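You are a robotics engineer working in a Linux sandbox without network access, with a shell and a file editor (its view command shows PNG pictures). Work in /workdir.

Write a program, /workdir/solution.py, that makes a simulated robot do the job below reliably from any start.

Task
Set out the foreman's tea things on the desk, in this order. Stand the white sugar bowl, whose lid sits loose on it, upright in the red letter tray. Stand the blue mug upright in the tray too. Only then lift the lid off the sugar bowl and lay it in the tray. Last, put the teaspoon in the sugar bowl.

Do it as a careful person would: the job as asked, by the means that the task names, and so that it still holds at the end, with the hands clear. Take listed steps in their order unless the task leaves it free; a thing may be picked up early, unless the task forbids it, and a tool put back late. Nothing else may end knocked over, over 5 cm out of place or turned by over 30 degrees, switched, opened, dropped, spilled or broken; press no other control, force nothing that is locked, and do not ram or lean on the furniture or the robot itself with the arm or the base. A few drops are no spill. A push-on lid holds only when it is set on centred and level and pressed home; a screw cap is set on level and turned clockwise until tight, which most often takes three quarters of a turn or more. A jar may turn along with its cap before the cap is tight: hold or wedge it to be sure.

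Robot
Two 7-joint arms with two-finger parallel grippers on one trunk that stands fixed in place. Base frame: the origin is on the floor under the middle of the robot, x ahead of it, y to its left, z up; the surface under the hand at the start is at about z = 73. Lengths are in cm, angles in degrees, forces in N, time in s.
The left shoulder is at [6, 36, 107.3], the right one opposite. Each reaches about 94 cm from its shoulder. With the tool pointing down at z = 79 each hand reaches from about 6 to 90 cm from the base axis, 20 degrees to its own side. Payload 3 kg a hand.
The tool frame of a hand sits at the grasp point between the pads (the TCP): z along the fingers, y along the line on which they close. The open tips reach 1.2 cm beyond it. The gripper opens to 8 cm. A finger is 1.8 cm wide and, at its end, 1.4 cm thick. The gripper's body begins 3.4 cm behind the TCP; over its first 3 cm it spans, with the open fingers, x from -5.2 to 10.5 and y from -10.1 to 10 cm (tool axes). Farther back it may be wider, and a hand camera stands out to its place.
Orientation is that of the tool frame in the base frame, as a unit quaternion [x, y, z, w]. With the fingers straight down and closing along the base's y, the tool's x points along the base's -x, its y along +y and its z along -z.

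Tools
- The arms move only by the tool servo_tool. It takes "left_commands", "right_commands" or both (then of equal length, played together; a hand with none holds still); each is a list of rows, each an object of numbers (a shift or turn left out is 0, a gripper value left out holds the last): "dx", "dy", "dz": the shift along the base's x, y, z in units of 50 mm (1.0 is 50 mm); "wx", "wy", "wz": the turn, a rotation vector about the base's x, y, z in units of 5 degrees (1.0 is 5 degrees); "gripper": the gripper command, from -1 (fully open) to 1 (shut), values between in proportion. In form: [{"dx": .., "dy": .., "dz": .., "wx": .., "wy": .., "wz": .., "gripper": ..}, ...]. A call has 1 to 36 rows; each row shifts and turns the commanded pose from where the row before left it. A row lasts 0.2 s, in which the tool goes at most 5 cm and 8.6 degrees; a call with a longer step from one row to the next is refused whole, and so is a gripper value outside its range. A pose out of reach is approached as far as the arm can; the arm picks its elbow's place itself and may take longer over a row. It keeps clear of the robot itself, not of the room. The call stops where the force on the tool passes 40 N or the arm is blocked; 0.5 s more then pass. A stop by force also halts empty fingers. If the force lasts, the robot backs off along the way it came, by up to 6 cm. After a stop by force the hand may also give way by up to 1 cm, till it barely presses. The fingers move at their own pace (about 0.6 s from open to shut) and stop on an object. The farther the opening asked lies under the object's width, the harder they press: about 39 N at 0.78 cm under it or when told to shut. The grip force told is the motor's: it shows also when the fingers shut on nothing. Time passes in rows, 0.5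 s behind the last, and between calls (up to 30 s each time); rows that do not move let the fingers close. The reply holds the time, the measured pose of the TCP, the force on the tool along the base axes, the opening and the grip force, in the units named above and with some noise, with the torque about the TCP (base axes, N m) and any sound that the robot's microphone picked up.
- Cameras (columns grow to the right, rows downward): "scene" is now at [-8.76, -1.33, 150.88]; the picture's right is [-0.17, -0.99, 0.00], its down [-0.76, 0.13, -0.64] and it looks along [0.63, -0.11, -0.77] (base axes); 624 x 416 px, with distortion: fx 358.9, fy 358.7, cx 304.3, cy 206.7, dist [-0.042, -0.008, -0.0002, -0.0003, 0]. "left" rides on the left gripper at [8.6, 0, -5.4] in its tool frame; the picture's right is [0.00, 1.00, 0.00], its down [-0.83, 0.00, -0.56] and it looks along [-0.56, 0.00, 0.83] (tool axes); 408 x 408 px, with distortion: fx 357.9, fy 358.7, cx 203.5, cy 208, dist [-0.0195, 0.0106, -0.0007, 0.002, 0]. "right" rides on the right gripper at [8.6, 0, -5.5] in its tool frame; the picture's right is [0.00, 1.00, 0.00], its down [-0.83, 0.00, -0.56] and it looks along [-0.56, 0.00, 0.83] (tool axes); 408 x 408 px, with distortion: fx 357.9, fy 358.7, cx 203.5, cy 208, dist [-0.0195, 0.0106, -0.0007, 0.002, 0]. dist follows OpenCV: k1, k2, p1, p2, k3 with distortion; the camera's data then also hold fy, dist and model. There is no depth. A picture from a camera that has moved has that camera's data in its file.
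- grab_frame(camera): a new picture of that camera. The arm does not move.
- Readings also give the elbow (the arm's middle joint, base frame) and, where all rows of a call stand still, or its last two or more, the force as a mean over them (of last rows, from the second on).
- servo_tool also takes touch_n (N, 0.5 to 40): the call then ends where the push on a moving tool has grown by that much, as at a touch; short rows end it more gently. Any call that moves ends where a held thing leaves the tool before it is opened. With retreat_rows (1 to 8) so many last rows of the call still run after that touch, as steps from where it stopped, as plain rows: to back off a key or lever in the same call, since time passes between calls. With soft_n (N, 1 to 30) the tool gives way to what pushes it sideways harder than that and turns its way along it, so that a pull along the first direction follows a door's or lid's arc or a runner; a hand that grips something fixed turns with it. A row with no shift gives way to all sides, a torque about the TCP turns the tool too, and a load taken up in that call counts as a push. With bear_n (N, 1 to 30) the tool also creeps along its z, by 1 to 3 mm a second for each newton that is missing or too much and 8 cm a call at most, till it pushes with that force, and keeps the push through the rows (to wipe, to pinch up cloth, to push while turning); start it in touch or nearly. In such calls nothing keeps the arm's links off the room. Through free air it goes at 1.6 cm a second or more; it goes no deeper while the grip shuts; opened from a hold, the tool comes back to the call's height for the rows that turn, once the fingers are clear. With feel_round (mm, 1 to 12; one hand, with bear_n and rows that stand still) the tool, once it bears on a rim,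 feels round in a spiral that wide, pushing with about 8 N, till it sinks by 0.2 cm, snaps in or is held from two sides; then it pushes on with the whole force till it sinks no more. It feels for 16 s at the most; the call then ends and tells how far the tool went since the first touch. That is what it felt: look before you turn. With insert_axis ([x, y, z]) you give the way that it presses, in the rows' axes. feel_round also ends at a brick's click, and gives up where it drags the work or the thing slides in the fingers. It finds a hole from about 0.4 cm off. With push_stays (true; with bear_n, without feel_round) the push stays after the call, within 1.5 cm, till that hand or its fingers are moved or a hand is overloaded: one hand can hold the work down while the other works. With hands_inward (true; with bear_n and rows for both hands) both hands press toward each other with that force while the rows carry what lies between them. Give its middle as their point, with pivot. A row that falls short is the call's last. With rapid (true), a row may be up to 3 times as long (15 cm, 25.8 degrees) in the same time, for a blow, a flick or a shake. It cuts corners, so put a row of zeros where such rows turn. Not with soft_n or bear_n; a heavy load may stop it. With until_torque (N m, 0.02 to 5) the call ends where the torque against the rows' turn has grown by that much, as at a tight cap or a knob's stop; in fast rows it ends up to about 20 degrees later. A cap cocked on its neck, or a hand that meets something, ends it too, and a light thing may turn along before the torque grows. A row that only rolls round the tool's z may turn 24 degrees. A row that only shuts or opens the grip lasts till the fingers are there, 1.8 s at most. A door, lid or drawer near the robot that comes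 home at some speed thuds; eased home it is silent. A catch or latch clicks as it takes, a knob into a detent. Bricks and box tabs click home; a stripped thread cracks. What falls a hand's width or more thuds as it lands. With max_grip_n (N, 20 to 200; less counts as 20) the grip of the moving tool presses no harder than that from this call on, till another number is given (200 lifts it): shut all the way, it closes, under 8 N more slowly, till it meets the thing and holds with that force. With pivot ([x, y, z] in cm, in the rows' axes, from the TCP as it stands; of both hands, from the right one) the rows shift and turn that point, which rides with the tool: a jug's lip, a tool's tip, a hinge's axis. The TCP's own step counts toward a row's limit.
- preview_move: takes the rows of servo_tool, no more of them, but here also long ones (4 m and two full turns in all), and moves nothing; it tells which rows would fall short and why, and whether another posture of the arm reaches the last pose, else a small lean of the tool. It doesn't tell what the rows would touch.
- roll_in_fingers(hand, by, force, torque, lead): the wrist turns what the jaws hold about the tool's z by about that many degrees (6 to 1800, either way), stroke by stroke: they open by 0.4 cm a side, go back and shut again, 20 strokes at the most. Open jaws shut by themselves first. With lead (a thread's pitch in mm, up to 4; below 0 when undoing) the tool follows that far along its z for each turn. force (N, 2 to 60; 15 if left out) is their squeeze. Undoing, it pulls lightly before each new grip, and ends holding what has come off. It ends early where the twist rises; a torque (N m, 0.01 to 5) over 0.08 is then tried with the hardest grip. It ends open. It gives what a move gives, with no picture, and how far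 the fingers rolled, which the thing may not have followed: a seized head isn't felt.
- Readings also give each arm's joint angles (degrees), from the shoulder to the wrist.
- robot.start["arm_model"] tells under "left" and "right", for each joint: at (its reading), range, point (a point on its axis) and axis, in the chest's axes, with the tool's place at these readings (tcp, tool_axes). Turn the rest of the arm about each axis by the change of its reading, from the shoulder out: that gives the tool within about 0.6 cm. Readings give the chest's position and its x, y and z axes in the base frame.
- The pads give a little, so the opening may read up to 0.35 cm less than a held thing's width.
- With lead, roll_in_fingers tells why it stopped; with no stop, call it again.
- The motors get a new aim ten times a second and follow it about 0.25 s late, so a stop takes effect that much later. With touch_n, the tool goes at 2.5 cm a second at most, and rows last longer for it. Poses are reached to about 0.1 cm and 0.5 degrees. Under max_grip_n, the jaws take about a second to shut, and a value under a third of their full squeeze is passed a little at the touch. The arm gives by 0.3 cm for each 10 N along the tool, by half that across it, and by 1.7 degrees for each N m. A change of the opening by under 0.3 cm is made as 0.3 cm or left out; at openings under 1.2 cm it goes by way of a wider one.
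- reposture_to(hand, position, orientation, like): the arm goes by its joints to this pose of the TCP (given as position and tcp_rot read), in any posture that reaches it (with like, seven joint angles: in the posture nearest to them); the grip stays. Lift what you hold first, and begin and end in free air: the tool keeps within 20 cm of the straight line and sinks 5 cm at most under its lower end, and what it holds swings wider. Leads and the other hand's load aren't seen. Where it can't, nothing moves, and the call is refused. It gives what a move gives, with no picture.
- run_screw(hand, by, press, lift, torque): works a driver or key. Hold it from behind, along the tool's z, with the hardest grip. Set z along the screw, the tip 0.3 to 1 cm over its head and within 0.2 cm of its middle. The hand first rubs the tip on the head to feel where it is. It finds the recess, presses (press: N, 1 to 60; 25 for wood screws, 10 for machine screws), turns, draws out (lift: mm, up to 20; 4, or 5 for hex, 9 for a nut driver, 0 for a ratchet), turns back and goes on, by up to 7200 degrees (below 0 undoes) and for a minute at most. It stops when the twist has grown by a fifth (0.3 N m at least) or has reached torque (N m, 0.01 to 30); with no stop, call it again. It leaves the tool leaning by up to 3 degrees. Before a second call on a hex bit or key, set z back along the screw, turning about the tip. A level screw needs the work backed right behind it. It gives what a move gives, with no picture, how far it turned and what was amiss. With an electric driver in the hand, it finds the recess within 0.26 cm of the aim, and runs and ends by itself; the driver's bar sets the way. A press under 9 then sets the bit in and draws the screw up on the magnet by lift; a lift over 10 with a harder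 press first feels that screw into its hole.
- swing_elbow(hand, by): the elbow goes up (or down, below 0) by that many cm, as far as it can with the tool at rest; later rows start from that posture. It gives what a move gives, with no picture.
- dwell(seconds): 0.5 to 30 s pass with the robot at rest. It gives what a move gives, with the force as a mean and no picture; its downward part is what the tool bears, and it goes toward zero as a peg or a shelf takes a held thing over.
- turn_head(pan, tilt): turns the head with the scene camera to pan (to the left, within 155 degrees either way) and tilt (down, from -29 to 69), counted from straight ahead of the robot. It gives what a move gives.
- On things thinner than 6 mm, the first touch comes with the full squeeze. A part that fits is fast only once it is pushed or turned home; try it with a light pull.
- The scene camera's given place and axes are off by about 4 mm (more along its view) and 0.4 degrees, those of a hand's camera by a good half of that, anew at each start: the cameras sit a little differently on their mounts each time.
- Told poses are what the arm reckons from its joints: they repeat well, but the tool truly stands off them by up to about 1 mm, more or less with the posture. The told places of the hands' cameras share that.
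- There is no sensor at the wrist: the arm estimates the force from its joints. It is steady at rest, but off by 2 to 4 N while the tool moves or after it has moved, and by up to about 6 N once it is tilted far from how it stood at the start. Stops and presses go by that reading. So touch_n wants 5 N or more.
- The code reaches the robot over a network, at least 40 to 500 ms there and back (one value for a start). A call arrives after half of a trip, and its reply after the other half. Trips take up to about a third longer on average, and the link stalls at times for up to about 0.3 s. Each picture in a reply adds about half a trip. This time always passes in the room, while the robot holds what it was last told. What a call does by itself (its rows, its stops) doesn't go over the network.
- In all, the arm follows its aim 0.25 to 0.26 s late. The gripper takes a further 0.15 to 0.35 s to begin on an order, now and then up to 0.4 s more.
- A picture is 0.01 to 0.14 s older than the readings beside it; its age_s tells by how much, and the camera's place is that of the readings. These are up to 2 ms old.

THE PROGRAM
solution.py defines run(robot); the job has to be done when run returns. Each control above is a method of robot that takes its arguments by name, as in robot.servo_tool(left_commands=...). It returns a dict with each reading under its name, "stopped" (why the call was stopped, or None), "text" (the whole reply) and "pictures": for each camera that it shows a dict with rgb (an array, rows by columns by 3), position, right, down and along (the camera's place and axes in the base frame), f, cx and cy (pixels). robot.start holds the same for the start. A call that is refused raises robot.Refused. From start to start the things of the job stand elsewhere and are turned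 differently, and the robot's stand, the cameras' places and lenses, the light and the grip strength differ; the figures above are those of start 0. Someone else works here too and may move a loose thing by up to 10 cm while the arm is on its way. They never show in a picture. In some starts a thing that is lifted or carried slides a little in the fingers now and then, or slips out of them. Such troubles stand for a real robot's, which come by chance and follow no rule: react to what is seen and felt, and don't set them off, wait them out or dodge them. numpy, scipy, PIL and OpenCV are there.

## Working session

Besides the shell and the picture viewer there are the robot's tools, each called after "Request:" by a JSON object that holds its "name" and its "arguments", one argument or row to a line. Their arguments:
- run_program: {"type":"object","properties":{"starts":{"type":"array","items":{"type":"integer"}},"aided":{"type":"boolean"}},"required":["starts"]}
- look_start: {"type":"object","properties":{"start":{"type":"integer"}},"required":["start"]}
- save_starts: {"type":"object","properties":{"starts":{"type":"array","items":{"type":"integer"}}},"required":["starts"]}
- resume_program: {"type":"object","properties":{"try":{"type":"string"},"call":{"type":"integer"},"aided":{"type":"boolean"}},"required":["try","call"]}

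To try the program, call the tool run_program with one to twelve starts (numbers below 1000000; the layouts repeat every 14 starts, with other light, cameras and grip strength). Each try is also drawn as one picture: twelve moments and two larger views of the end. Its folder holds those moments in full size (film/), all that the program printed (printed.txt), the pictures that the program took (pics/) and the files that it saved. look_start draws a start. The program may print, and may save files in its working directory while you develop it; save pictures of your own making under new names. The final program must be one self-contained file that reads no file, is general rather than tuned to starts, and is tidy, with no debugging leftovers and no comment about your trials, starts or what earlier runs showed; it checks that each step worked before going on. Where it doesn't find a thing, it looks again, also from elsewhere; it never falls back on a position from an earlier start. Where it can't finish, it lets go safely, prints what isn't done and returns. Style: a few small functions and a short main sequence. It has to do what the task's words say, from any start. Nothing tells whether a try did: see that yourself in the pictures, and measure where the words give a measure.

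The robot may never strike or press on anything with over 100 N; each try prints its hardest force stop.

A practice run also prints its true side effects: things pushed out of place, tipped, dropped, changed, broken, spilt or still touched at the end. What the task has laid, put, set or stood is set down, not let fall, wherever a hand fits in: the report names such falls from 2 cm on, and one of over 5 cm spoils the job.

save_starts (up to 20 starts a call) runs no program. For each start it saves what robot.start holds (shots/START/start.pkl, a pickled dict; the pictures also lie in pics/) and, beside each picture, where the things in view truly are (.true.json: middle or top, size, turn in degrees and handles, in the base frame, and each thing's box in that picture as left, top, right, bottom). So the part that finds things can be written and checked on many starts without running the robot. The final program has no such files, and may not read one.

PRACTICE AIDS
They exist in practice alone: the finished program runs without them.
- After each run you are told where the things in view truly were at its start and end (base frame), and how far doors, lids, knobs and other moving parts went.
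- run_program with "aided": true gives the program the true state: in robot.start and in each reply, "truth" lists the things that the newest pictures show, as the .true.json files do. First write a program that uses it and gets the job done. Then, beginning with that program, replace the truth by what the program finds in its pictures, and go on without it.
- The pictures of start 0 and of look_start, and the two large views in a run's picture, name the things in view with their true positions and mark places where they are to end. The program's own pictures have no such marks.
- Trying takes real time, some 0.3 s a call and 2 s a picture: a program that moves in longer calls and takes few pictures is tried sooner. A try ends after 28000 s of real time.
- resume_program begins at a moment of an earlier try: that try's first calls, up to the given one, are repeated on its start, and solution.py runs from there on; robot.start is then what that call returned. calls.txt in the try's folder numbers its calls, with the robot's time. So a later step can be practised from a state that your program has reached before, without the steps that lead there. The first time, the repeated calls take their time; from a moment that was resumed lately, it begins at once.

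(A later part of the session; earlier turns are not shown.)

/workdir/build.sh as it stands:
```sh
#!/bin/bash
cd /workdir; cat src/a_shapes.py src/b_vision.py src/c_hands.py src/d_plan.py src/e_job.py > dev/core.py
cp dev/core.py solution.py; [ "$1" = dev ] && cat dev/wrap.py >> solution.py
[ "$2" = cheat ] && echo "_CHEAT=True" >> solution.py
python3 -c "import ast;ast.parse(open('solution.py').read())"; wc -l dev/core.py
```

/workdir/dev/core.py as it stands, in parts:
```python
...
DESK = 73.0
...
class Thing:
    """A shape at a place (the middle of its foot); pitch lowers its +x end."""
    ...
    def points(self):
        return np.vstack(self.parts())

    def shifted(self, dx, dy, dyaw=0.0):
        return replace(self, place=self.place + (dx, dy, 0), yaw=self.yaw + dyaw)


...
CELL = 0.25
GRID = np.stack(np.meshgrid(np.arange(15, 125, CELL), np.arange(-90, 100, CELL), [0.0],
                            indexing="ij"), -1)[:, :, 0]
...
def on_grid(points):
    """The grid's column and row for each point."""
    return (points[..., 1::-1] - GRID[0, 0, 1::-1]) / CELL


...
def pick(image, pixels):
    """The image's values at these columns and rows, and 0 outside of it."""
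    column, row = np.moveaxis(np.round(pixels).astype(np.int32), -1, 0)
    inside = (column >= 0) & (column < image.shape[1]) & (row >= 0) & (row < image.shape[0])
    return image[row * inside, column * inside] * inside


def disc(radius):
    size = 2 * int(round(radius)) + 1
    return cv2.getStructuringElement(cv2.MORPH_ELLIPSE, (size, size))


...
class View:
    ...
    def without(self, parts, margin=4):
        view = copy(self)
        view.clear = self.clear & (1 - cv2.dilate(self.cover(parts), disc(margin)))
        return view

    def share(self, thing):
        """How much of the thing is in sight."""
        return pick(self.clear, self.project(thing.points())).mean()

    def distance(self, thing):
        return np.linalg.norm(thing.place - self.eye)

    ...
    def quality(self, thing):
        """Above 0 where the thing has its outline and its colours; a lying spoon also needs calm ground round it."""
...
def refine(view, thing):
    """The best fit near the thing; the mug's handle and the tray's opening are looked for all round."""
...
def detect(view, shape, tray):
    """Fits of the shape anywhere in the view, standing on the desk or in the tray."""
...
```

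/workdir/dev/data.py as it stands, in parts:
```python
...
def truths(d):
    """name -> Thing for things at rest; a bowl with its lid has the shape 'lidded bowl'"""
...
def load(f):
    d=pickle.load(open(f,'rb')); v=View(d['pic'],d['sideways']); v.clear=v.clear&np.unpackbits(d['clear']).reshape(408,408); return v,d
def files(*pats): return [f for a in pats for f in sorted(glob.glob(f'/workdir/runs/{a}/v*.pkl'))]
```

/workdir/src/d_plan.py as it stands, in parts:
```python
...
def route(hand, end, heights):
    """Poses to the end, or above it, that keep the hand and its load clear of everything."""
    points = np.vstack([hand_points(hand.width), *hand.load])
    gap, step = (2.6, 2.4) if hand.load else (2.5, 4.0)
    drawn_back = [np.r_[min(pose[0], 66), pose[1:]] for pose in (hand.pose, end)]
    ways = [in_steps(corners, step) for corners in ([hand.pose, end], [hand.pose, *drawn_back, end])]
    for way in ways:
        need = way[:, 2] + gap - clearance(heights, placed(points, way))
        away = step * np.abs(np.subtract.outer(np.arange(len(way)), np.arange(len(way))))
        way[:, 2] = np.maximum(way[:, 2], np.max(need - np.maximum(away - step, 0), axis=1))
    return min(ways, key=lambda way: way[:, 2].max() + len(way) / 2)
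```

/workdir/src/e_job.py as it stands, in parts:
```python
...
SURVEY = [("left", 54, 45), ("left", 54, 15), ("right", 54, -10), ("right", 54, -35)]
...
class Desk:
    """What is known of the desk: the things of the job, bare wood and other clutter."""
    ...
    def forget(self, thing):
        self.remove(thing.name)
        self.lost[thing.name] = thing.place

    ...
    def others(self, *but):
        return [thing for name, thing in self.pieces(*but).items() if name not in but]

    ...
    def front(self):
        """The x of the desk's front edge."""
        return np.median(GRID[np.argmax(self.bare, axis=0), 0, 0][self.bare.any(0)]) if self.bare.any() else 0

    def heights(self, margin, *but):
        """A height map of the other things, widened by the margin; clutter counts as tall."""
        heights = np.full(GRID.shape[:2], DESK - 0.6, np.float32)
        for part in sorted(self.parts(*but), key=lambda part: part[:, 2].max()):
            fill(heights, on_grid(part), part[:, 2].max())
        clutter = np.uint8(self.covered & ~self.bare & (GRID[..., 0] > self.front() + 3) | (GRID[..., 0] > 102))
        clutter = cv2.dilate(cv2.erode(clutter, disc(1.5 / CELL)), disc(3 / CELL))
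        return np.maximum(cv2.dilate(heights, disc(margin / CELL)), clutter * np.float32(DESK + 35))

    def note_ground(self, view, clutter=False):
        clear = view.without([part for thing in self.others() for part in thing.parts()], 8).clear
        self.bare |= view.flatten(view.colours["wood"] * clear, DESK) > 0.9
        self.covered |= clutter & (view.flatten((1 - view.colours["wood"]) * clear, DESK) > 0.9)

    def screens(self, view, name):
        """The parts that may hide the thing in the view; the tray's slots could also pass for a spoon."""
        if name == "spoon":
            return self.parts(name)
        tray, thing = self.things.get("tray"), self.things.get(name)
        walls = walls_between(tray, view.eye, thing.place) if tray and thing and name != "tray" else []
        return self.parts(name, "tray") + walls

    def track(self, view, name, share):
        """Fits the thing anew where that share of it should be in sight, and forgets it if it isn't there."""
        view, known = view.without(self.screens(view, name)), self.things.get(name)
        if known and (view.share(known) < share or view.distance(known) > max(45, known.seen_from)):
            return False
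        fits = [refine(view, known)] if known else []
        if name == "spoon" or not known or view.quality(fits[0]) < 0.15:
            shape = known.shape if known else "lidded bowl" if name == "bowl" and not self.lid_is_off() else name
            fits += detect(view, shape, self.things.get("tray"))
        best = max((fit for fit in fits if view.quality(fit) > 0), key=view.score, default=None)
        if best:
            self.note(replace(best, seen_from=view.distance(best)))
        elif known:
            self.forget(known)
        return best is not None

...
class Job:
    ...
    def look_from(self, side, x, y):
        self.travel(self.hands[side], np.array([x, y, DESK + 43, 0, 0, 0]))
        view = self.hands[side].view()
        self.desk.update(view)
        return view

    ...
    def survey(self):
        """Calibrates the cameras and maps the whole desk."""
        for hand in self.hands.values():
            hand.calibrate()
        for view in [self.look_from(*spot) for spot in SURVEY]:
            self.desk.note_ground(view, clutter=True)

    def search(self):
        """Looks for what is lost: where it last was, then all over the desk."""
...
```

View /workdir/dev/v.png

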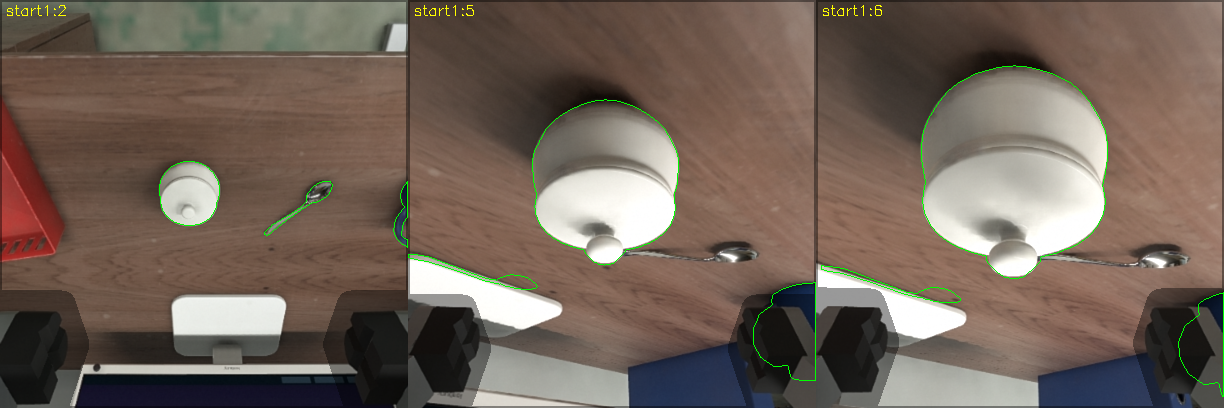

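```bash
cd /workdir && python3 - <<'EOF'
def sub(f,a,b):
    s=open(f).read(); assert s.count(a)==1,(f,a,s.count(a)); open(f,'w').write(s.replace(a,b))
A,B,C,D,E=['src/'+n+'.py' for n in('a_shapes','b_vision','c_hands','d_plan','e_job')]
sub(E,'''    def heights(self, margin, *but):''','''    def clutter(self):
        """A map of the ground that is taken up by what isn't part of the job, with a margin."""
        taken = np.uint8(self.covered & ~self.bare & (GRID[..., 0] > self.front() + 3) | (GRID[..., 0] > 102))
        return cv2.dilate(cv2.erode(taken, disc(1.5 / CELL)), disc(3 / CELL))

    def could_be(self, thing):
        """Whether the thing would be on the desk and out of the clutter, whose edges may look like it."""
        return thing.place[0] > self.front() + 1 and pick(self.clutter(), on_grid(thing.points())).mean() < 0.5

    def heights(self, margin, *but):''')
sub(E,'''        clutter = np.uint8(self.covered & ~self.bare & (GRID[..., 0] > self.front() + 3) | (GRID[..., 0] > 102))
        clutter = cv2.dilate(cv2.erode(clutter, disc(1.5 / CELL)), disc(3 / CELL))
        return np.maximum(cv2.dilate(heights, disc(margin / CELL)), clutter * np.float32(DESK + 35))''',
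'''        return np.maximum(cv2.dilate(heights, disc(margin / CELL)), self.clutter() * np.float32(DESK + 35))''')
sub(E,'''            fits += detect(view, shape, self.things.get("tray"))
        best = max((fit for fit in fits if view.quality(fit) > 0), key=view.score, default=None)''',
'''            fits += [fit for fit in detect(view, shape, self.things.get("tray"))
                     if not known or np.linalg.norm(fit.place - known.place) < 13]
        best = max((fit for fit in fits if view.quality(fit) > 0 and self.could_be(fit)), key=view.score, default=None)''')
sub(E,'''        for view in [self.look_from(*spot) for spot in SURVEY]:
            self.desk.note_ground(view, clutter=True)
''','''        views = [self.look_from(*spot) for spot in SURVEY]
        self.search()
        for view in views:
            self.desk.note_ground(view, clutter=True)
        for thing in self.desk.others():
            if not self.desk.could_be(thing):
                self.desk.forget(thing)
''')
sub(D,'(2.6, 2.4) if hand.load','(2.6, 3.1) if hand.load')
EOF
./build.sh dev; cd dev; cat > trayev.py <<'EOF'
from data import *
from multiprocessing import Pool
def one(f):
    v,d=load(f); T=truths(d)
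    if 'tray' not in d['before']: return
    t=T.get('tray'); b=Thing(*d['before']['tray'])
    if not t: return
    k=Desk(); k.things={n:Thing(*x) for n,x in d['before'].items()}
    w=v.without(k.screens(v,'tray')); sh=w.share(b)
    if not .25<sh<.7: return
    g=refine(w,b); m=refine(w,t.shifted(6,5,5))
    return f[14:].replace('start',''),round(sh,2),round(w.distance(b)),round(float(np.linalg.norm(g.place-t.place)),1),round(float((g.yaw-t.yaw+180)%360-180)),round(w.quality(g),2),round(float(np.linalg.norm(m.place-t.place)),1),round(w.quality(m),2)
R=[r for r in Pool(2).map(one,files('009_*','015_*'),4) if r]
R.sort(key=lambda r:r[1])
for lo,hi in((.25,.35),(.35,.45),(.45,.55),(.55,.7)):
    P=[r for r in R if lo<=r[1]<hi]; A=np.array([r[1:] for r in P],float)
    print(lo,len(P),'err',np.percentile(A[:,2],[50,90,100]).round(1),'yaw',abs(A[:,3]).max(),'q',np.percentile(A[:,4],[0,10,50]).round(2),'wrong q',np.sort(A[A[:,5]>2,6])[-4:])
EOF
time python3 trayev.py
```

```text
1025 dev/core.py
0.25 30 err [0.4 0.9 1. ] yaw 1.0 q [0.21 0.23 0.32] wrong q [0.04 0.05 0.07 0.09]
0.35 9 err [0.6 1.  1. ] yaw 2.0 q [0.09 0.16 0.35] wrong q [-0.2  -0.16]
0.45 13 err [0.3 1.1 1.2] yaw 1.0 q [0.16 0.19 0.39] wrong q [-0.12 -0.11 -0.1   0.04]
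0.55 13 err [0.3 0.6 0.9] yaw 1.0 q [0.26 0.26 0.29] wrong q [0.07]
real	0m21.847s
user	0m40.437s
sys	0m1.730s
```

```bash
cd /workdir && ls && wc -l src/*.py && cat build.sh && cat src/a_shapes.py src/b_vision.py
```

```text
build.sh
dev
pics
runs
shots
solution.py
src
start0
  116 src/a_shapes.py
  242 src/b_vision.py
  168 src/c_hands.py
  152 src/d_plan.py
  347 src/e_job.py
 1025 total
#!/bin/bash
cd /workdir; cat src/a_shapes.py src/b_vision.py src/c_hands.py src/d_plan.py src/e_job.py > dev/core.py
cp dev/core.py solution.py; [ "$1" = dev ] && cat dev/wrap.py >> solution.py
[ "$2" = cheat ] && echo "_CHEAT=True" >> solution.py
python3 -c "import ast;ast.parse(open('solution.py').read())"; wc -l dev/core.py
"""Sets out the tea things: sugar bowl and mug into the tray, lid off, teaspoon in.

The things are found by fitting their known shapes to the colours in the pictures. Each
move is planned over a height map of the desk, and is checked by touch and by a new look.
Lengths are in cm and angles in degrees. A hand's pose is [x, y, z, yaw, tilt, roll]: at
zero angles the fingers point down and the camera is on the robot's side; a positive tilt
swings the fingers away from the camera's side.
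"""
from collections import Counter, namedtuple
from contextlib import suppress
from copy import copy
from dataclasses import dataclass, replace
from itertools import product

import cv2
import numpy as np
from scipy.spatial.transform import Rotation

DESK = 73.0
TRAY_FLOOR = DESK + 0.4
TRAY_HALF = np.array([12.0, 16.5])
LID_SEAT = 5.8
BOWL_SHOULDER = 5.15


class Mishap(Exception):
    """Something went otherwise than planned; the step can be tried again."""


# ---------------------------------------------------------------- shapes

def rings(*profile, count=32):
    """Points of a round body, from (radius, height) pairs."""
    a = np.linspace(0, 2 * np.pi, count, endpoint=False)
    return np.vstack([np.c_[r * np.cos(a), r * np.sin(a), np.full(count, z)] for r, z in profile])


def block(xs, ys, zs):
    return np.array(list(product(xs, ys, zs)), float)


def strip(*path):
    """Pieces of a bent strip in the xz plane, from (x, z, half width, half thickness)."""
    cuts = [block((x - t, x + t), (-w, w), (z - t, z + t)) for x, z, w, t in path]
    return [np.vstack(pair) for pair in zip(cuts, cuts[1:])]


MUG_HANDLE = strip((3.9, 8.1, .55, .25), (5.4, 8.3, .55, .25), (6.7, 7.25, .55, .25), (7.15, 5.9, .55, .25),
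                   (6.85, 4.45, .55, .25), (5.75, 2.8, .55, .25), (4, 1.7, .55, .25))
BOWL_BODY = [rings((2.9, 0), (3.6, 1), (4.2, 2), (4.47, 3.2), (4.3, 4.2), (3.9, 5.5)), rings((3.93, 5.5), (3.93, 6.4))]
LID_TOP = [rings((3.9, 0.7), (3.8, 0.9), (1, 1.8)), rings((0.6, 2.3), (1.1, 2.9), (0.55, 3.5))]
SPOON_HANDLE = strip((-6.9, .15, .25, .06), (-6.3, .15, .45, .06), (-5, .1, .46, .06), (-2, .6, .24, .06),
                     (1.2, 1.2, .18, .06), (2.7, 1.2, .34, .06))
SPOON_SCOOP = rings((1, 0.95), (0.6, 0.35)) * (2.3, 1.45, 1) + (4.7, 0, 0)
TRAY_WALLS = [block((-12.6, -12.3), (-17.1, 17.1), (0, 6.3)), block((12.3, 12.6), (-17.1, 17.1), (0, 6.3)),
              block((-12.6, 12.6), (16.8, 17.1), (0, 6.3)), block((-12.6, 12.6), (-17.1, -16.8), (0, 0.9)),
              block((-12.6, -9.8), (-17.1, -16.8), (0, 6.3)), block((9.8, 12.6), (-17.1, -16.8), (0, 6.3))]

# Each shape is a list of layers, the topmost first; a layer is a colour and its convex parts.
SHAPES = {
    "tray": [("red", [block((-12.4, 12.4), (-16.9, 16.9), (0, 0.4)), *TRAY_WALLS])],
    "mug": [("shaded", [rings((3.8, 9.5))]), ("blue", [rings((3.65, 0), (3.75, 0.4), (3.9, 9.45)), *MUG_HANDLE])],
    "bowl": [("shaded", [rings((3.53, 6.45))]), ("shaded", BOWL_BODY)],
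    "lidded bowl": [("white", [part + (0, 0, LID_SEAT) for part in LID_TOP]), ("shaded", BOWL_BODY)],
    "lid": [("white", [*LID_TOP, rings((3.3, 0), (3.3, 0.7))])],
    "spoon": [("metal", [SPOON_SCOOP, *SPOON_HANDLE])],
    "leaning spoon": [("metal", SPOON_HANDLE)],
}


def turned(points, yaw):
    """Points turned about the vertical; both arguments may be arrays."""
    c, s = np.cos(np.radians(yaw)), np.sin(np.radians(yaw))
    x, y, z = np.moveaxis(np.asarray(points, float), -1, 0)
    return np.stack(np.broadcast_arrays(c * x - s * y, s * x + c * y, z), -1)


@dataclass(frozen=True)
class Thing:
    """A shape at a place (the middle of its foot); pitch lowers its +x end."""
    shape: str
    place: np.ndarray
    yaw: float = 0.0
    pitch: float = 0.0
    seen_from: float = np.inf

    @property
    def name(self):
        return self.shape.split()[-1]

    def turn(self):
        return Rotation.from_euler("ZY", (self.yaw, self.pitch), degrees=True).as_matrix()

    def layers(self):
        turn = self.turn()
        return [(colour, [part @ turn.T + self.place for part in parts]) for colour, parts in SHAPES[self.shape]]

    def parts(self):
        return [part for _, parts in self.layers() for part in parts]

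    def points(self):
        return np.vstack(self.parts())

    def shifted(self, dx, dy, dyaw=0.0):
        return replace(self, place=self.place + (dx, dy, 0), yaw=self.yaw + dyaw)


def in_tray(tray, thing):
    return np.all(np.abs(turned(thing.place - tray.place, -tray.yaw)[:2]) < TRAY_HALF)


def walls_between(tray, eye, place):
    """The tray's walls that may hide the place from the eye."""
    eye, place = turned([eye - tray.place, place - tray.place], -tray.yaw)
    nearest = [np.clip(place, wall.min(0), wall.max(0)) for wall in TRAY_WALLS]
    return [wall for wall, spot in zip(tray.parts()[1:], nearest) if (eye - spot)[:2] @ (place - spot)[:2] < 0]


# ---------------------------------------------------------------- seeing

CELL = 0.25
GRID = np.stack(np.meshgrid(np.arange(15, 125, CELL), np.arange(-90, 100, CELL), [0.0],
                            indexing="ij"), -1)[:, :, 0]
WORK_AREA = (GRID[..., 0] > 48) & (GRID[..., 0] < 101)
GOOD_FIT = {"tray": 0.8, "mug": 0.8, "bowl": 0.6, "lid": 0.8, "spoon": 0.6}


def on_grid(points):
    """The grid's column and row for each point."""
    return (points[..., 1::-1] - GRID[0, 0, 1::-1]) / CELL


def fill(image, corners, value):
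    hull = cv2.convexHull(np.clip(corners * 16, -1e5, 1e5).round().astype(np.int32))
    cv2.fillConvexPoly(image, hull, value, cv2.LINE_8, 4)


def pick(image, pixels):
    """The image's values at these columns and rows, and 0 outside of it."""
    column, row = np.moveaxis(np.round(pixels).astype(np.int32), -1, 0)
    inside = (column >= 0) & (column < image.shape[1]) & (row >= 0) & (row < image.shape[0])
    return image[row * inside, column * inside] * inside


def disc(radius):
    size = 2 * int(round(radius)) + 1
    return cv2.getStructuringElement(cv2.MORPH_ELLIPSE, (size, size))


def ramp(value, middle, width):
    return np.clip((value - middle) / width, -1, 1)


def sort_colours(logs, scale):
    """For each colour a map from -1 (not it) to 1 (it); scale is in pixels per cm."""
    light, redness, blueness = logs[..., 1], logs[..., 0] - logs[..., 1], logs[..., 2] - logs[..., 1]
    wood, red = (redness > 0.15) & (redness < 0.48) & (blueness < -0.03), redness > 0.56
    pale = light - 2.5 * np.minimum(redness, 0.42) - 2 * np.maximum(blueness, 0)
    white = ramp(pale, np.median(pale[wood | red] if (wood | red).any() else pale) + 0.55, 0.2)
    blue, wood = ramp(blueness, 0.11, 0.09), wood & (white < 0)
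    broad = np.ones((int(3.4 * scale) | 1,) * 2, np.uint8)
    narrow = (np.maximum(cv2.morphologyEx(light, cv2.MORPH_BLACKHAT, broad),
                         cv2.morphologyEx(light, cv2.MORPH_TOPHAT, broad)) / 0.6
              + cv2.morphologyEx(np.minimum(redness, 0.5), cv2.MORPH_BLACKHAT, broad) / 0.16)
    return {"wood": np.float32(wood), "white": white, "blue": blue,
            "shaded": np.maximum(np.maximum(white, ramp(-redness, -0.16, 0.06)), -0.3) - np.maximum(blue, 0) * 2,
            "red": ramp(redness, 0.56, 0.1) * (wood | (redness > 0.48)), "metal": ramp(narrow, 1.1, 0.6)}


def find_edges(image, strong):
    """A complex map of edges: its size tells how clear the edge is, its angle twice the slope's direction."""
    slopes = cv2.Sobel(image, -1, 1, 0, scale=1 / 8) + 1j * cv2.Sobel(image, -1, 0, 1, scale=1 / 8)
    edges = np.sum(np.atleast_3d(slopes) ** 2, axis=-1)
    return edges * np.tanh(np.sqrt(np.abs(edges)) / strong) / (np.abs(edges) + 1e-9)


def blurred(edges, width):
    return cv2.GaussianBlur(edges.real, (0, 0), width) + 1j * cv2.GaussianBlur(edges.imag, (0, 0), width)


def outline(mask):
    """The pixels on the mask's outline, and the edge that is to be expected at each."""
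    loops = [loop[:, 0] for loop in cv2.findContours(mask, cv2.RETR_LIST, cv2.CHAIN_APPROX_NONE)[0]]
    loops.append(np.zeros((0, 2), int))
    along = np.vstack([np.roll(loop, 3, 0) - np.roll(loop, -3, 0) for loop in loops]) @ (1, 1j)
    return np.vstack(loops), -along ** 2 / (np.abs(along) ** 2 + 1e-9)


class View:
    """A picture with its camera, its colour maps and the pixels that nothing known hides."""

    def __init__(self, picture, sideways=0.0):
        self.rgb = np.asarray(picture["rgb"], np.uint8)
        self.axes = Rotation.from_matrix([picture[k] for k in ("right", "down", "along")]).as_matrix()
        self.eye = np.array(picture["position"], float) + sideways * self.axes[0]
        self.focal = np.array([picture["f"], picture.get("fy", picture["f"])], float)
        self.centre = np.array([picture["cx"], picture["cy"]], float)
        self.dist = np.array(picture.get("dist", np.zeros(5)), float)
        self.clear = np.pad(np.ones(np.subtract(self.rgb.shape[:2], 4), np.uint8), 2)
        self.scale = self.focal[0] / max(self.eye[2] - DESK, 14)
        self.logs = np.log(cv2.GaussianBlur(self.rgb.astype(np.float32), (0, 0), 0.8) + 10)
        self.colours = sort_colours(self.logs, self.scale)
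        edges = find_edges(self.logs, 0.08)
        self.edges = 0.6 * blurred(edges, 0.6) + 0.6 * blurred(edges, 0.15 * self.scale)

    def project(self, points):
        q = (points - self.eye) @ self.axes.T
        x, y = np.moveaxis(np.clip(q[..., :2] / np.maximum(q[..., 2:], 0.5), -4, 4), -1, 0)
        k1, k2, p1, p2, k3 = self.dist
        r2 = np.minimum(x * x + y * y, 1.6)
        gain = 1 + r2 * (k1 + r2 * (k2 + r2 * k3))
        return np.stack([x * gain + 2 * p1 * x * y + p2 * (r2 + 2 * x * x),
                         y * gain + p1 * (r2 + 2 * y * y) + 2 * p2 * x * y], -1) * self.focal + self.centre

    def flatten(self, image, height):
        """The image as it lies on the level plane at that height, on the desk's grid."""
        pixels = self.project(GRID + (0, 0, height)).astype(np.float32)
        return cv2.remap(np.float32(image), pixels, None, cv2.INTER_LINEAR)

    def cover(self, parts):
        mask = np.zeros_like(self.clear)
        for part in parts:
            fill(mask, self.project(part), 1)
        return mask

    def without(self, parts, margin=4):
        view = copy(self)
        view.clear = self.clear & (1 - cv2.dilate(self.cover(parts), disc(margin)))
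        return view

    def share(self, thing):
        """How much of the thing is in sight."""
        return pick(self.clear, self.project(thing.points())).mean()

    def distance(self, thing):
        return np.linalg.norm(thing.place - self.eye)

    def matches(self, thing):
        """For each layer of the thing the evidence and length of its outline, then of its colour and area."""
        free, rows = self.clear, []
        for colour, parts in thing.layers():
            mask = self.cover(parts)
            pixels, expected = outline(mask)
            found = np.real(pick(self.edges, pixels) * expected.conj())[pick(free, pixels) > 0]
            area = cv2.countNonZero(mask & free)
            rows.append((found.sum(), len(found), cv2.mean(self.colours[colour], mask & free)[0] * area, area))
            free = free & (1 - mask)
        return np.array(rows)

    def score(self, thing):
        edge, _, colour, _ = self.matches(thing).sum(0)
        return edge + 0.4 * colour / self.scale

    def unrest(self, thing):
        """How full of edges the ground round the thing is."""
        mask, scale = self.cover(thing.parts()), self.focal[0] / self.distance(thing)
        ring = cv2.dilate(mask, disc(2 * scale)) - cv2.dilate(mask, disc(0.7 * scale))
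        return cv2.mean(np.abs(self.edges), ring & self.clear)[0]

    def quality(self, thing):
        """Above 0 where the thing has its outline and its colours; a lying spoon also needs calm ground round it."""
        edge, length, colour, area = self.matches(thing).T
        quality = edge.sum() / (length.sum() + 1) + np.min(colour / (area + 1)) / 4 - GOOD_FIT[thing.name]
        if thing.shape == "spoon":
            quality -= 4 * max(self.unrest(thing) - 0.35, 0)
        return quality


def climb(view, thing, step=0.3):
    """Shifts and turns the thing until it explains the picture best."""
    spin = {"tray": 3.0, "mug": 15.0, "spoon": 8.0}.get(thing.shape)
    moves = [(1, 0, 0), (-1, 0, 0), (0, 1, 0), (0, -1, 0)]
    if spin:
        moves += [(0, 0, spin), (0, 0, -spin)]
        moves += [(*turned((0, side, 0), thing.yaw)[:2], way * spin) for side in (-.5, .5) for way in (-1, 1)]
    best = view.score(thing)
    while step > 0.02:
        trials = [thing.shifted(*np.multiply(move, step)) for move in moves]
        scores = [view.score(trial) for trial in trials]
        if max(scores) > best:
            best, thing = max(scores), trials[int(np.argmax(scores))]
        else:
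            step /= 2
    return thing


def refine(view, thing):
    """The best fit near the thing; the mug's handle and the tray's opening are looked for all round."""
    long, wide, step = {"tray": (4, 4, 0.8), "spoon": (5, 2, 0.4)}.get(thing.shape, (2, 2, 0.45))
    shifts = turned(block(range(-long, long + 1), range(-wide, wide + 1), [0]) * step, thing.yaw)
    thing = climb(view, max((thing.shifted(*shift) for shift in shifts), key=view.score), step * 0.7)
    turns = {"mug": range(12, 349, 8), "tray": [180]}.get(thing.shape)
    if turns:
        other = climb(view, max((thing.shifted(0, 0, turn) for turn in turns), key=view.score))
        if view.score(other) > 1.02 * view.score(thing):
            return other
    return thing


def stencil(shape, yaw, reach):
    """Weights for the colour and the edges of the shape's topmost layer, as seen from above."""
    foot = np.zeros((2 * reach + 1,) * 2, np.uint8)
    for part in Thing(shape, np.zeros(3), yaw).layers()[0][1]:
        fill(foot, part[:, 1::-1] / CELL + reach, 1)
    rim = cv2.dilate(foot, disc(7)) - cv2.dilate(foot, disc(2))
    pixels, expected = outline(foot)
    edges = np.zeros(foot.shape, complex)
    edges[pixels[:, 1], pixels[:, 0]] = expected / len(expected)
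    return np.float32(np.dstack([(foot / foot.sum() - rim / rim.sum()) / 2, edges.real, edges.imag]))


def guesses(view, shape):
    """The places and turns where the shape's topmost layer best matches the flattened picture."""
    colour, parts = SHAPES[shape][0]
    height = DESK + (3 if shape == "tray" else np.median(parts[0][:, 2]))
    clear = view.flatten(cv2.erode(view.clear, disc(3)), height)
    edges = blurred(find_edges(view.flatten(view.logs, height), 0.12), 0.7) * clear
    tint = view.flatten(np.maximum(view.colours[colour], 0), height) * clear
    reach = int(np.linalg.norm(np.vstack(parts)[:, :2], axis=1).max() / CELL) + 8
    left, top, wide, high = cv2.boundingRect(np.uint8(WORK_AREA & (clear > 0)))
    if not wide:
        return
    flat = np.pad(np.float32(np.dstack([tint, edges.real, edges.imag])), ((reach,), (reach,), (0,)))
    flat = flat[top:top + high + 2 * reach, left:left + wide + 2 * reach]
    yaws = {"spoon": range(0, 360, 5), "tray": range(0, 180, 6)}.get(shape, [0])
    matches = np.array([cv2.matchTemplate(flat, stencil(shape, yaw, reach), cv2.TM_CCORR) for yaw in yaws])
    places = GRID[top:top + high, left:left + wide] + (0, 0, DESK)
    for _ in range(1 if shape == "tray" else 3):
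        turn, row, column = np.unravel_index(np.argmax(matches), matches.shape)
        if matches[turn, row, column] > 0.3:
            yield Thing(shape, places[row, column], yaws[turn])
        matches[:, np.linalg.norm(places - places[row, column], axis=-1) < 4] = 0


def detect(view, shape, tray):
    """Fits of the shape anywhere in the view, standing on the desk or in the tray."""
    for thing in guesses(view, shape):
        if tray and shape != "tray" and in_tray(tray, thing):
            thing = replace(thing, place=np.r_[thing.place[:2], TRAY_FLOOR])
        thing = refine(view, thing)
        if view.share(thing) > (0.6 if shape == "tray" else 0.8):
            yield thing


def with_true_lid(view, bowl):
    """The bowl with or without its lid, as the inner edge of its rim tells."""
    edge, length, _, _ = view.matches(climb(view, replace(bowl, shape="bowl")))[0]
    return climb(view, replace(bowl, shape="bowl" if edge > 0.6 * length else "lidded bowl"))


def leaning_spoon(view, bowl):
    """The best fit of the handle of a spoon that rests in the bowl."""
    def best(yaws, sides, pitches):
        return max((Thing("leaning spoon", bowl.place + turned((-3.3, side, 5.4), yaw), yaw, pitch)
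                    for yaw, side, pitch in product(yaws, sides, pitches)), key=view.score)

    rough = best(range(0, 360, 3), (-0.7, 0, 0.7), [46])
    return best(rough.yaw + np.arange(-9, 10, 1.5), np.arange(-1, 1.1, 0.2), (42, 46, 50))
```

```bash
cd /workdir && cat src/c_hands.py src/d_plan.py
```

```text
# ---------------------------------------------------------------- the hands

DOWN = Rotation.from_euler("y", 180, degrees=True)
HAND_BODY = [block((-3.1, 3.1), (-10.3, 10.3), (-10.5, -3.4)), block((-5.2, -3), (-2, 2), (-8.3, -4.5)),
             block((3, 8), (-2.2, 2.2), (-9, -6)), block((8, 10.5), (-2.2, 2.2), (-8, -4.9)),
             block((-4.5, 4.5), (-4.5, 4.5), (-30, -11))]


def rotation(poses):
    return Rotation.from_euler("ZYX", poses[..., 3:] * (1, -1, 1), degrees=True) * DOWN


def placed(points, poses):
    """Points of the tool frame in the base frame, for one pose or a list of them."""
    return points @ rotation(poses).inv().as_matrix() + poses[..., None, :3]


def fingers(opening):
    return [block((-half, half), (side * opening / 2, side * (opening / 2 + thick)), span)
            for side in (-1, 1) for half, thick, span in ((0.9, 1.8, (-1, 1.2)), (1.1, 2.9, (-3.4, -1)))]


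def hand_points(opening):
    """Points that fill the hand and the room that its fingers sweep, in the tool frame."""
    swept = [np.vstack(fingers(opening)[i::2]) for i in (0, 1)]
    spans = [zip(part.min(0), part.max(0), (1.6, 1.6, 7)) for part in swept + HAND_BODY]
    return np.vstack([block(*(np.linspace(a, b, int((b - a) / gap) + 2) for a, b, gap in span)) for span in spans])


def raised(poses, by):
    return poses + (0, 0, by, 0, 0, 0)


def backed(poses, by):
    """The poses shifted level towards the camera's side."""
    return np.concatenate([poses[..., :3] + turned((-by, 0, 0), poses[..., 3]), poses[..., 3:]], -1)


def withdrawn(pose, by):
    """The pose drawn back along the fingers."""
    return np.r_[placed(np.array([[0, 0, -by]]), pose)[0], pose[3:]]


def apart(poses, pose):
    """How unlike the poses are but for their height; below 1 they count as the same."""
    gap = np.abs(poses - pose)
    return np.hypot(gap[..., 0], gap[..., 1]) / 2 + gap[..., 3:].sum(-1) / 20


def in_steps(corners, step):
    """Poses along the corners, at most that many cm and 7 degrees apart."""
    poses = [corners[0]]
    for a, b in zip(corners, corners[1:]):
        count = max(np.linalg.norm((b - a)[:3]) / step, np.abs(b - a)[3:].sum() / 7)
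        poses += list(np.linspace(a, b, int(np.ceil(count - 1e-6)) + 1)[1:])
    return np.array(poses)


class Hand:
    """One arm with its gripper and camera; load holds the parts of what it carries."""

    def __init__(self, robot, name):
        self.robot, self.name, self.side = robot, name, 1 if name == "left" else -1
        self.shoulder = np.array([6, 36 * self.side, 107.3])
        self.rest = np.array([35, 48 * self.side, 108, 0, 0, 0.0])
        self.reading, self.load, self.sideways = robot.start, [], 0.0
        self.pose, self.aim, self.failed = self.measured(), self.rest, []

    @property
    def width(self):
        return self.reading[self.name + "_grip_width"]

    def measured(self):
        turn = Rotation.from_quat(self.reading[self.name + "_tcp_rot"]) * DOWN.inv()
        angles = turn.as_euler("ZYX", degrees=True) * (1, -1, 1)
        return self.unwound(np.r_[self.reading[self.name + "_position"], angles])

    def twist(self, poses):
        """How far the wrist is turned from the middle of its range."""
        x, y, _ = np.moveaxis(poses[..., :3] - self.shoulder, -1, 0)
        return poses[..., 3] - np.degrees(np.arctan2(y, x)) + 45 * self.side

    def unwound(self, poses):
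        return poses - np.multiply.outer(np.round(self.twist(poses) / 360), (0, 0, 0, 360, 0, 0))

    def strain(self, poses):
        """A cost for each pose that grows near the arm's limits, and is endless beyond them."""
        axis = rotation(poses).apply((0, 0, 1))
        flange = poses[:, :3] - 20.7 * axis - self.shoulder
        outward = flange - axis * np.sum(flange * axis, 1, keepdims=True)
        wrist = flange - 8.8 * outward / np.linalg.norm(outward, axis=1, keepdims=True)
        span, level = np.linalg.norm(wrist, axis=1), np.linalg.norm(wrist[:, :2], axis=1)
        forearm = np.arccos(np.clip((476 + span ** 2) / (78.6 * span), -1, 1)) - np.arctan2(wrist[:, 2], level)
        tool = np.arctan2(-axis[:, 2], np.sum(axis[:, :2] * wrist[:, :2], 1) / level)
        bend, twist, tilt = np.degrees(tool - forearm) - 12, np.abs(self.twist(poses)), np.abs(poses[:, 4])
        cost = ((np.maximum(span - 62, 0) / 4) ** 2 + (np.maximum(18 - bend, 0) / 8) ** 2
                + (twist / 140) ** 4 + twist / 200 + (tilt / 30) ** 4 + tilt / 40)
        return np.where((span < 70.8) & (twist < 152) & (tilt < 42), cost, np.inf)

    def habit(self, poses):
        """A gain for keeping to the pose aimed at, and a cost for poses that went wrong."""
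        return 2.5 * np.minimum(apart(poses, self.aim) - 1, 0) + sum(5 * (apart(poses, bad) < 1) for bad in self.failed)

    def send(self, rows, **options):
        self.reading = self.robot.servo_tool(**{self.name + "_commands": rows}, **options)
        return self.reading["stopped"]

    def follow(self, poses, step=4.5, **options):
        """Goes through the poses; tells why it stopped, or None."""
        way = in_steps([self.pose, *poses], step)
        turns = rotation(way)
        rows = [dict(zip(("dx", "dy", "dz", "wx", "wy", "wz"), map(float, np.r_[
            way[i + 1, :3] - way[i, :3], (turns[i + 1] * turns[i].inv()).as_rotvec(degrees=True)] / 5)))
            for i in range(len(way) - 1)]
        for first in range(0, len(rows), 36):
            stopped = self.send(rows[first:first + 36], **options)
            if stopped:
                self.pose = self.measured()
                return stopped
        self.pose = way[-1]
        if np.linalg.norm((self.measured() - self.pose)[:3]) > 0.8:
            self.pose = self.measured()
            return "the arm fell short"
        return None

    def move(self, *poses, step=4.5):
        stopped = self.follow(poses, step)
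        if stopped:
            raise Mishap(stopped)

    def lower(self, pose, step=0.5):
        """Lines up over the pose and goes down to it; tells whether a touch ended that."""
        self.move(raised(pose, self.pose[2] - pose[2]))
        return self.follow([pose], step, touch_n=6) is not None

    def set_down(self, pose):
        """Goes down to the pose and a little beyond, slowly at the last, until the load stands."""
        return self.lower(raised(pose, 1.6)) or self.lower(raised(pose, -0.8), 0.2)

    def feel_in(self):
        """Lets the load feel its way off a rim into the opening."""
        self.send([{}] * 3, bear_n=8, feel_round=7, insert_axis=[0, 0, -1])
        self.pose = self.measured()

    def grip(self, opening):
        self.send([{"gripper": float(1 - opening / 4)}, {}, {}, {}])

    def view(self, hide_load=True):
        picture = self.robot.grab_frame(camera=self.name)["pictures"][self.name]
        view, pose = View(picture, self.sideways), self.measured()
        view = view.without([placed(part, pose) for part in fingers(self.width)], 14)
        return view.without([placed(part, pose) for part in self.load if hide_load], 18)

    def calibrate(self):
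        """Finds how far the camera sits to the side, from where it sees the shut pads."""
        self.grip(0)
        view = self.view()
        spot = placed(np.array([[0.9, 0, 0.3]]), self.measured())[0]
        column, row = view.project(spot)
        slope = np.gradient(np.log(view.rgb[int(row) - 8:int(row) + 9, :, 1].mean(0) + 4))
        pixel = np.arange(len(slope))
        offsets, reach = np.arange(-25, 25, 0.25), np.arange(28, 48, 0.5)
        mirror = [np.sum(np.maximum(-np.interp(column + o - reach, pixel, slope), 0)
                         * np.maximum(np.interp(column + o + reach, pixel, slope), 0)) for o in offsets]
        self.sideways -= offsets[np.argmax(mirror)] * ((spot - view.eye) @ view.axes[2]) / view.focal[0]
        self.grip(8)


# ---------------------------------------------------------------- planning

def by_tips(tips, yaw, tilt):
    """The pose that has the middle of the fingertips at that point."""
    return withdrawn(np.r_[tips, yaw, tilt, 0.0], 1.2)


# The hand's poses on each thing, in the thing's own frame.
HOLDS = {
    "bowl": [by_tips((0, 0, BOWL_SHOULDER + tilt / 150), 0, tilt) for tilt in (0, 10, 20, 28)],
    "lid": [by_tips((0, 0, 2.2 + tilt / 150), 0, tilt) for tilt in (0, 10, 20, 28)],
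    "mug": [by_tips(turned((3.7, 0, 6.5 + tilt / 29), at), at + side, tilt)
            for at, side, tilt in product(range(60, 301, 20), (-90, 90), (0, 15, 25, 35))],
    "spoon": [by_tips((along, 0, 0.9 * np.sin(np.radians(abs(tilt)))), flip, tilt)
              for along, flip, tilt in product((-2, 1, -3.5), (0, 180), (0, 22, -30, -40))],
}
# The opening to come with; how far behind the thing the fingers go down; how far they feel
# beyond the grasp for the bowl's shoulder or the desk; the widths of a sound hold; how much
# lower than planned the thing may come to hang; and how far the hand may be turned from a
# hold: a spoon then swings into line as the fingers shut.
Grip = namedtuple("Grip", "opening behind beyond least most sag skews")
GRIPS = {"bowl": Grip(8.0, 2.6, 0.4, 7.72, 8.0, 1.0, range(0, 360, 15)),
         "lid": Grip(4.6, 0, 0, 1.4, 2.3, 1.2, range(0, 360, 15)),
         "mug": Grip(3.6, 0, 0, 0.2, 1.3, 3.0, [0]),
         "spoon": Grip(8.0, 0, 0.4, 0.07, 1.3, 3.0, [0, -20, 20, -40, 40, -55, 55, -66, 66])}
Move = namedtuple("Move", "cost hand thing hold grasp goal release")
RELAY_COST = 5.6


def holding(name, things):
    """The hand's pose for each of the things (rows) in each of the holds (columns)."""
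    holds = np.array(HOLDS[name])
    poses = [np.c_[holds[:, :3] @ thing.turn().T + thing.place, holds[:, 3] + thing.yaw,
                   holds[:, 4] - thing.pitch * np.cos(np.radians(holds[:, 3])), holds[:, 5]] for thing in things]
    return np.reshape(poses, (-1, len(holds), 6))


def clearance(heights, points):
    """How high each set of points is, at the least, above what stands under it."""
    return np.min(points[..., 2] - pick(heights, on_grid(points)), axis=-1)


def pose_costs(hand, poses, grip, maps):
    """What each pose costs the hand; maps holds height maps, each with the cost of running into it."""
    listed = hand.unwound(poses.reshape(-1, 6))
    if not len(listed):
        return poses[..., 0]
    costs = hand.strain(listed) + hand.habit(listed)
    body = hand_points(grip.opening)
    for by, batch in product({0, grip.behind}, range(0, len(listed), 1000)):
        near = batch + np.flatnonzero(np.isfinite(costs[batch:batch + 1000]))
        if len(near):
            points = placed(body, backed(listed[near], by))
            costs[near] += sum(np.where(clearance(heights, points) > 0.4, 0, cost) for cost, heights in maps)
    return costs.reshape(poses.shape[:-1])


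def grasps(thing, heights):
    """Poses to take the thing in, for each skew (rows) and hold (columns), and what they cost."""
    skews = np.array(GRIPS[thing.name].skews, float)[:, None]
    poses = holding(thing.name, [thing]) + skews[..., None] * (0, 0, 0, 1, 0, 0)
    if thing.name != "spoon":
        return poses, 0.0
    pivots = poses[..., None, :3]
    swung = turned(thing.points() - pivots, skews[..., None]) + pivots
    low_end = np.maximum(-2.7 - np.array(HOLDS["spoon"])[:, 0], 0)
    return poses, np.where((clearance(heights, swung) > 0) | (skews == 0), (skews / 25) ** 2 + 1.5 * low_end, np.inf)


def lying_at(shape, places, heights):
    """The shape at each of the places in a number of turns, wherever it has room."""
    things = [Thing(shape, place, turn) for place, turn in product(places, range(0, 360, 20))]
    return [thing for thing in things if clearance(heights, thing.points()) > 0]


def tray_goals(thing, desk):
    """Free places in the tray with their costs: best in a corner and well away from what stands there."""
    tray, is_lid = desk.things["tray"], thing.name == "lid"
    others = [other.place for other in desk.others(thing.name, "tray")]
    spots = product((-6, -3, 0, 3, 6), range(-10, 11, 4)) if is_lid else product((-5.4, 0, 5.4), (-9.6, 0, 9.6))
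    places = [tray.place + turned((x, y, TRAY_FLOOR - DESK), tray.yaw) for x, y in spots]

    def cost(place):
        crowding = sum(max(15 - np.linalg.norm((place - other)[:2]), 0) for other in others) / 5
        return crowding + (not is_lid) * (11 - np.linalg.norm((place - tray.place)[:2])) / 3

    goals = lying_at(thing.shape, places, desk.heights(1.8, thing.name))
    return goals, [cost(goal.place) for goal in goals]


def bowl_goals(desk):
    """The spoon leaning steeply in the bowl, with its tip a little past the middle of the bottom."""
    spoons = [Thing("spoon", np.zeros(3), yaw, 56) for yaw in range(0, 360, 15)]
    return [replace(spoon, place=desk.things["bowl"].place + turned((1.0, 0, 0.8), spoon.yaw)
                    - spoon.turn() @ (7, 0, 0.9)) for spoon in spoons], [0.0] * len(spoons)


def goals_of(thing, desk):
    """Where the thing is to go, with costs; a lid that is off before its time goes back on the bowl."""
    if thing.name == "spoon":
        return bowl_goals(desk)
    if thing.name == "lid" and desk.steps_left()[0] != "lid":
        return [Thing("lid", desk.things["bowl"].place + (0, 0, LID_SEAT), yaw) for yaw in range(0, 360, 15)], [0.0] * 24
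    return tray_goals(thing, desk)


def relay_stops(thing, desk):
    """Places on the bare desk from where the thing could be taken anew."""
    spots = sorted(product((9, 15, 21), range(-42, 43, 7)), key=lambda spot: np.hypot(2 * spot[0] - 18, spot[1]))
    places = [np.array([desk.front() + x, y, DESK]) for x, y in spots]
    stops = lying_at(thing.shape, places, desk.heights(4, thing.name))
    return stops[:210:4] if thing.name == "mug" else stops[:240]


def plan(name, desk, hands, held=None):
    """The cheapest next move: straight to the goal or, where that is awkward, first to a handier place."""
    thing, grip = held.thing if held else desk.pieces(name)[name], GRIPS[name]
    maps = [(2.0, desk.heights(1.5, name)), (np.inf, desk.heights(0.7, name))]
    goals, goal_costs = goals_of(thing, desk)
    ends = goals + relay_stops(thing, desk)
    releases, (starts, swing) = holding(name, ends), grasps(thing, maps[1][1])
    puts = np.array([pose_costs(hand, releases, grip, maps) for hand in hands])
    finish = np.min(puts[:, :len(goals)] + np.c_[goal_costs], axis=1, keepdims=True, initial=np.inf)
    onward = np.min(puts[:, len(goals):] + finish, axis=(0, 2)) + RELAY_COST
    puts += np.c_[np.r_[goal_costs, onward] + [np.linalg.norm(end.place - thing.place) / 40 for end in ends]]
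    if held:
        takes = np.full((len(hands), 1, len(HOLDS[name])), np.inf)
        takes[hands.index(held.hand), 0, held.hold] = 0
    else:
        takes = np.array([pose_costs(hand, starts, grip, maps) + swing for hand in hands])
    costs = takes.min(1) + puts.min(1, initial=np.inf)
    side, hold = np.unravel_index(np.argmin(costs), costs.shape)
    if np.isinf(costs[side, hold]):
        raise Mishap("there is no room for the hand")
    hand, skew, end = hands[side], np.argmin(takes[side, :, hold]), np.argmin(puts[side, :, hold])
    return Move(costs[side, hold], hand, thing, hold, hand.unwound(starts[skew, hold]),
                ends[end], hand.unwound(releases[end, hold]))


def route(hand, end, heights):
    """Poses to the end, or above it, that keep the hand and its load clear of everything."""
    points = np.vstack([hand_points(hand.width), *hand.load])
    gap, step = (2.6, 3.1) if hand.load else (2.5, 4.0)
    drawn_back = [np.r_[min(pose[0], 66), pose[1:]] for pose in (hand.pose, end)]
    ways = [in_steps(corners, step) for corners in ([hand.pose, end], [hand.pose, *drawn_back, end])]
    for way in ways:
        need = way[:, 2] + gap - clearance(heights, placed(points, way))
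        away = step * np.abs(np.subtract.outer(np.arange(len(way)), np.arange(len(way))))
        way[:, 2] = np.maximum(way[:, 2], np.max(need - np.maximum(away - step, 0), axis=1))
    return min(ways, key=lambda way: way[:, 2].max() + len(way) / 2)
```

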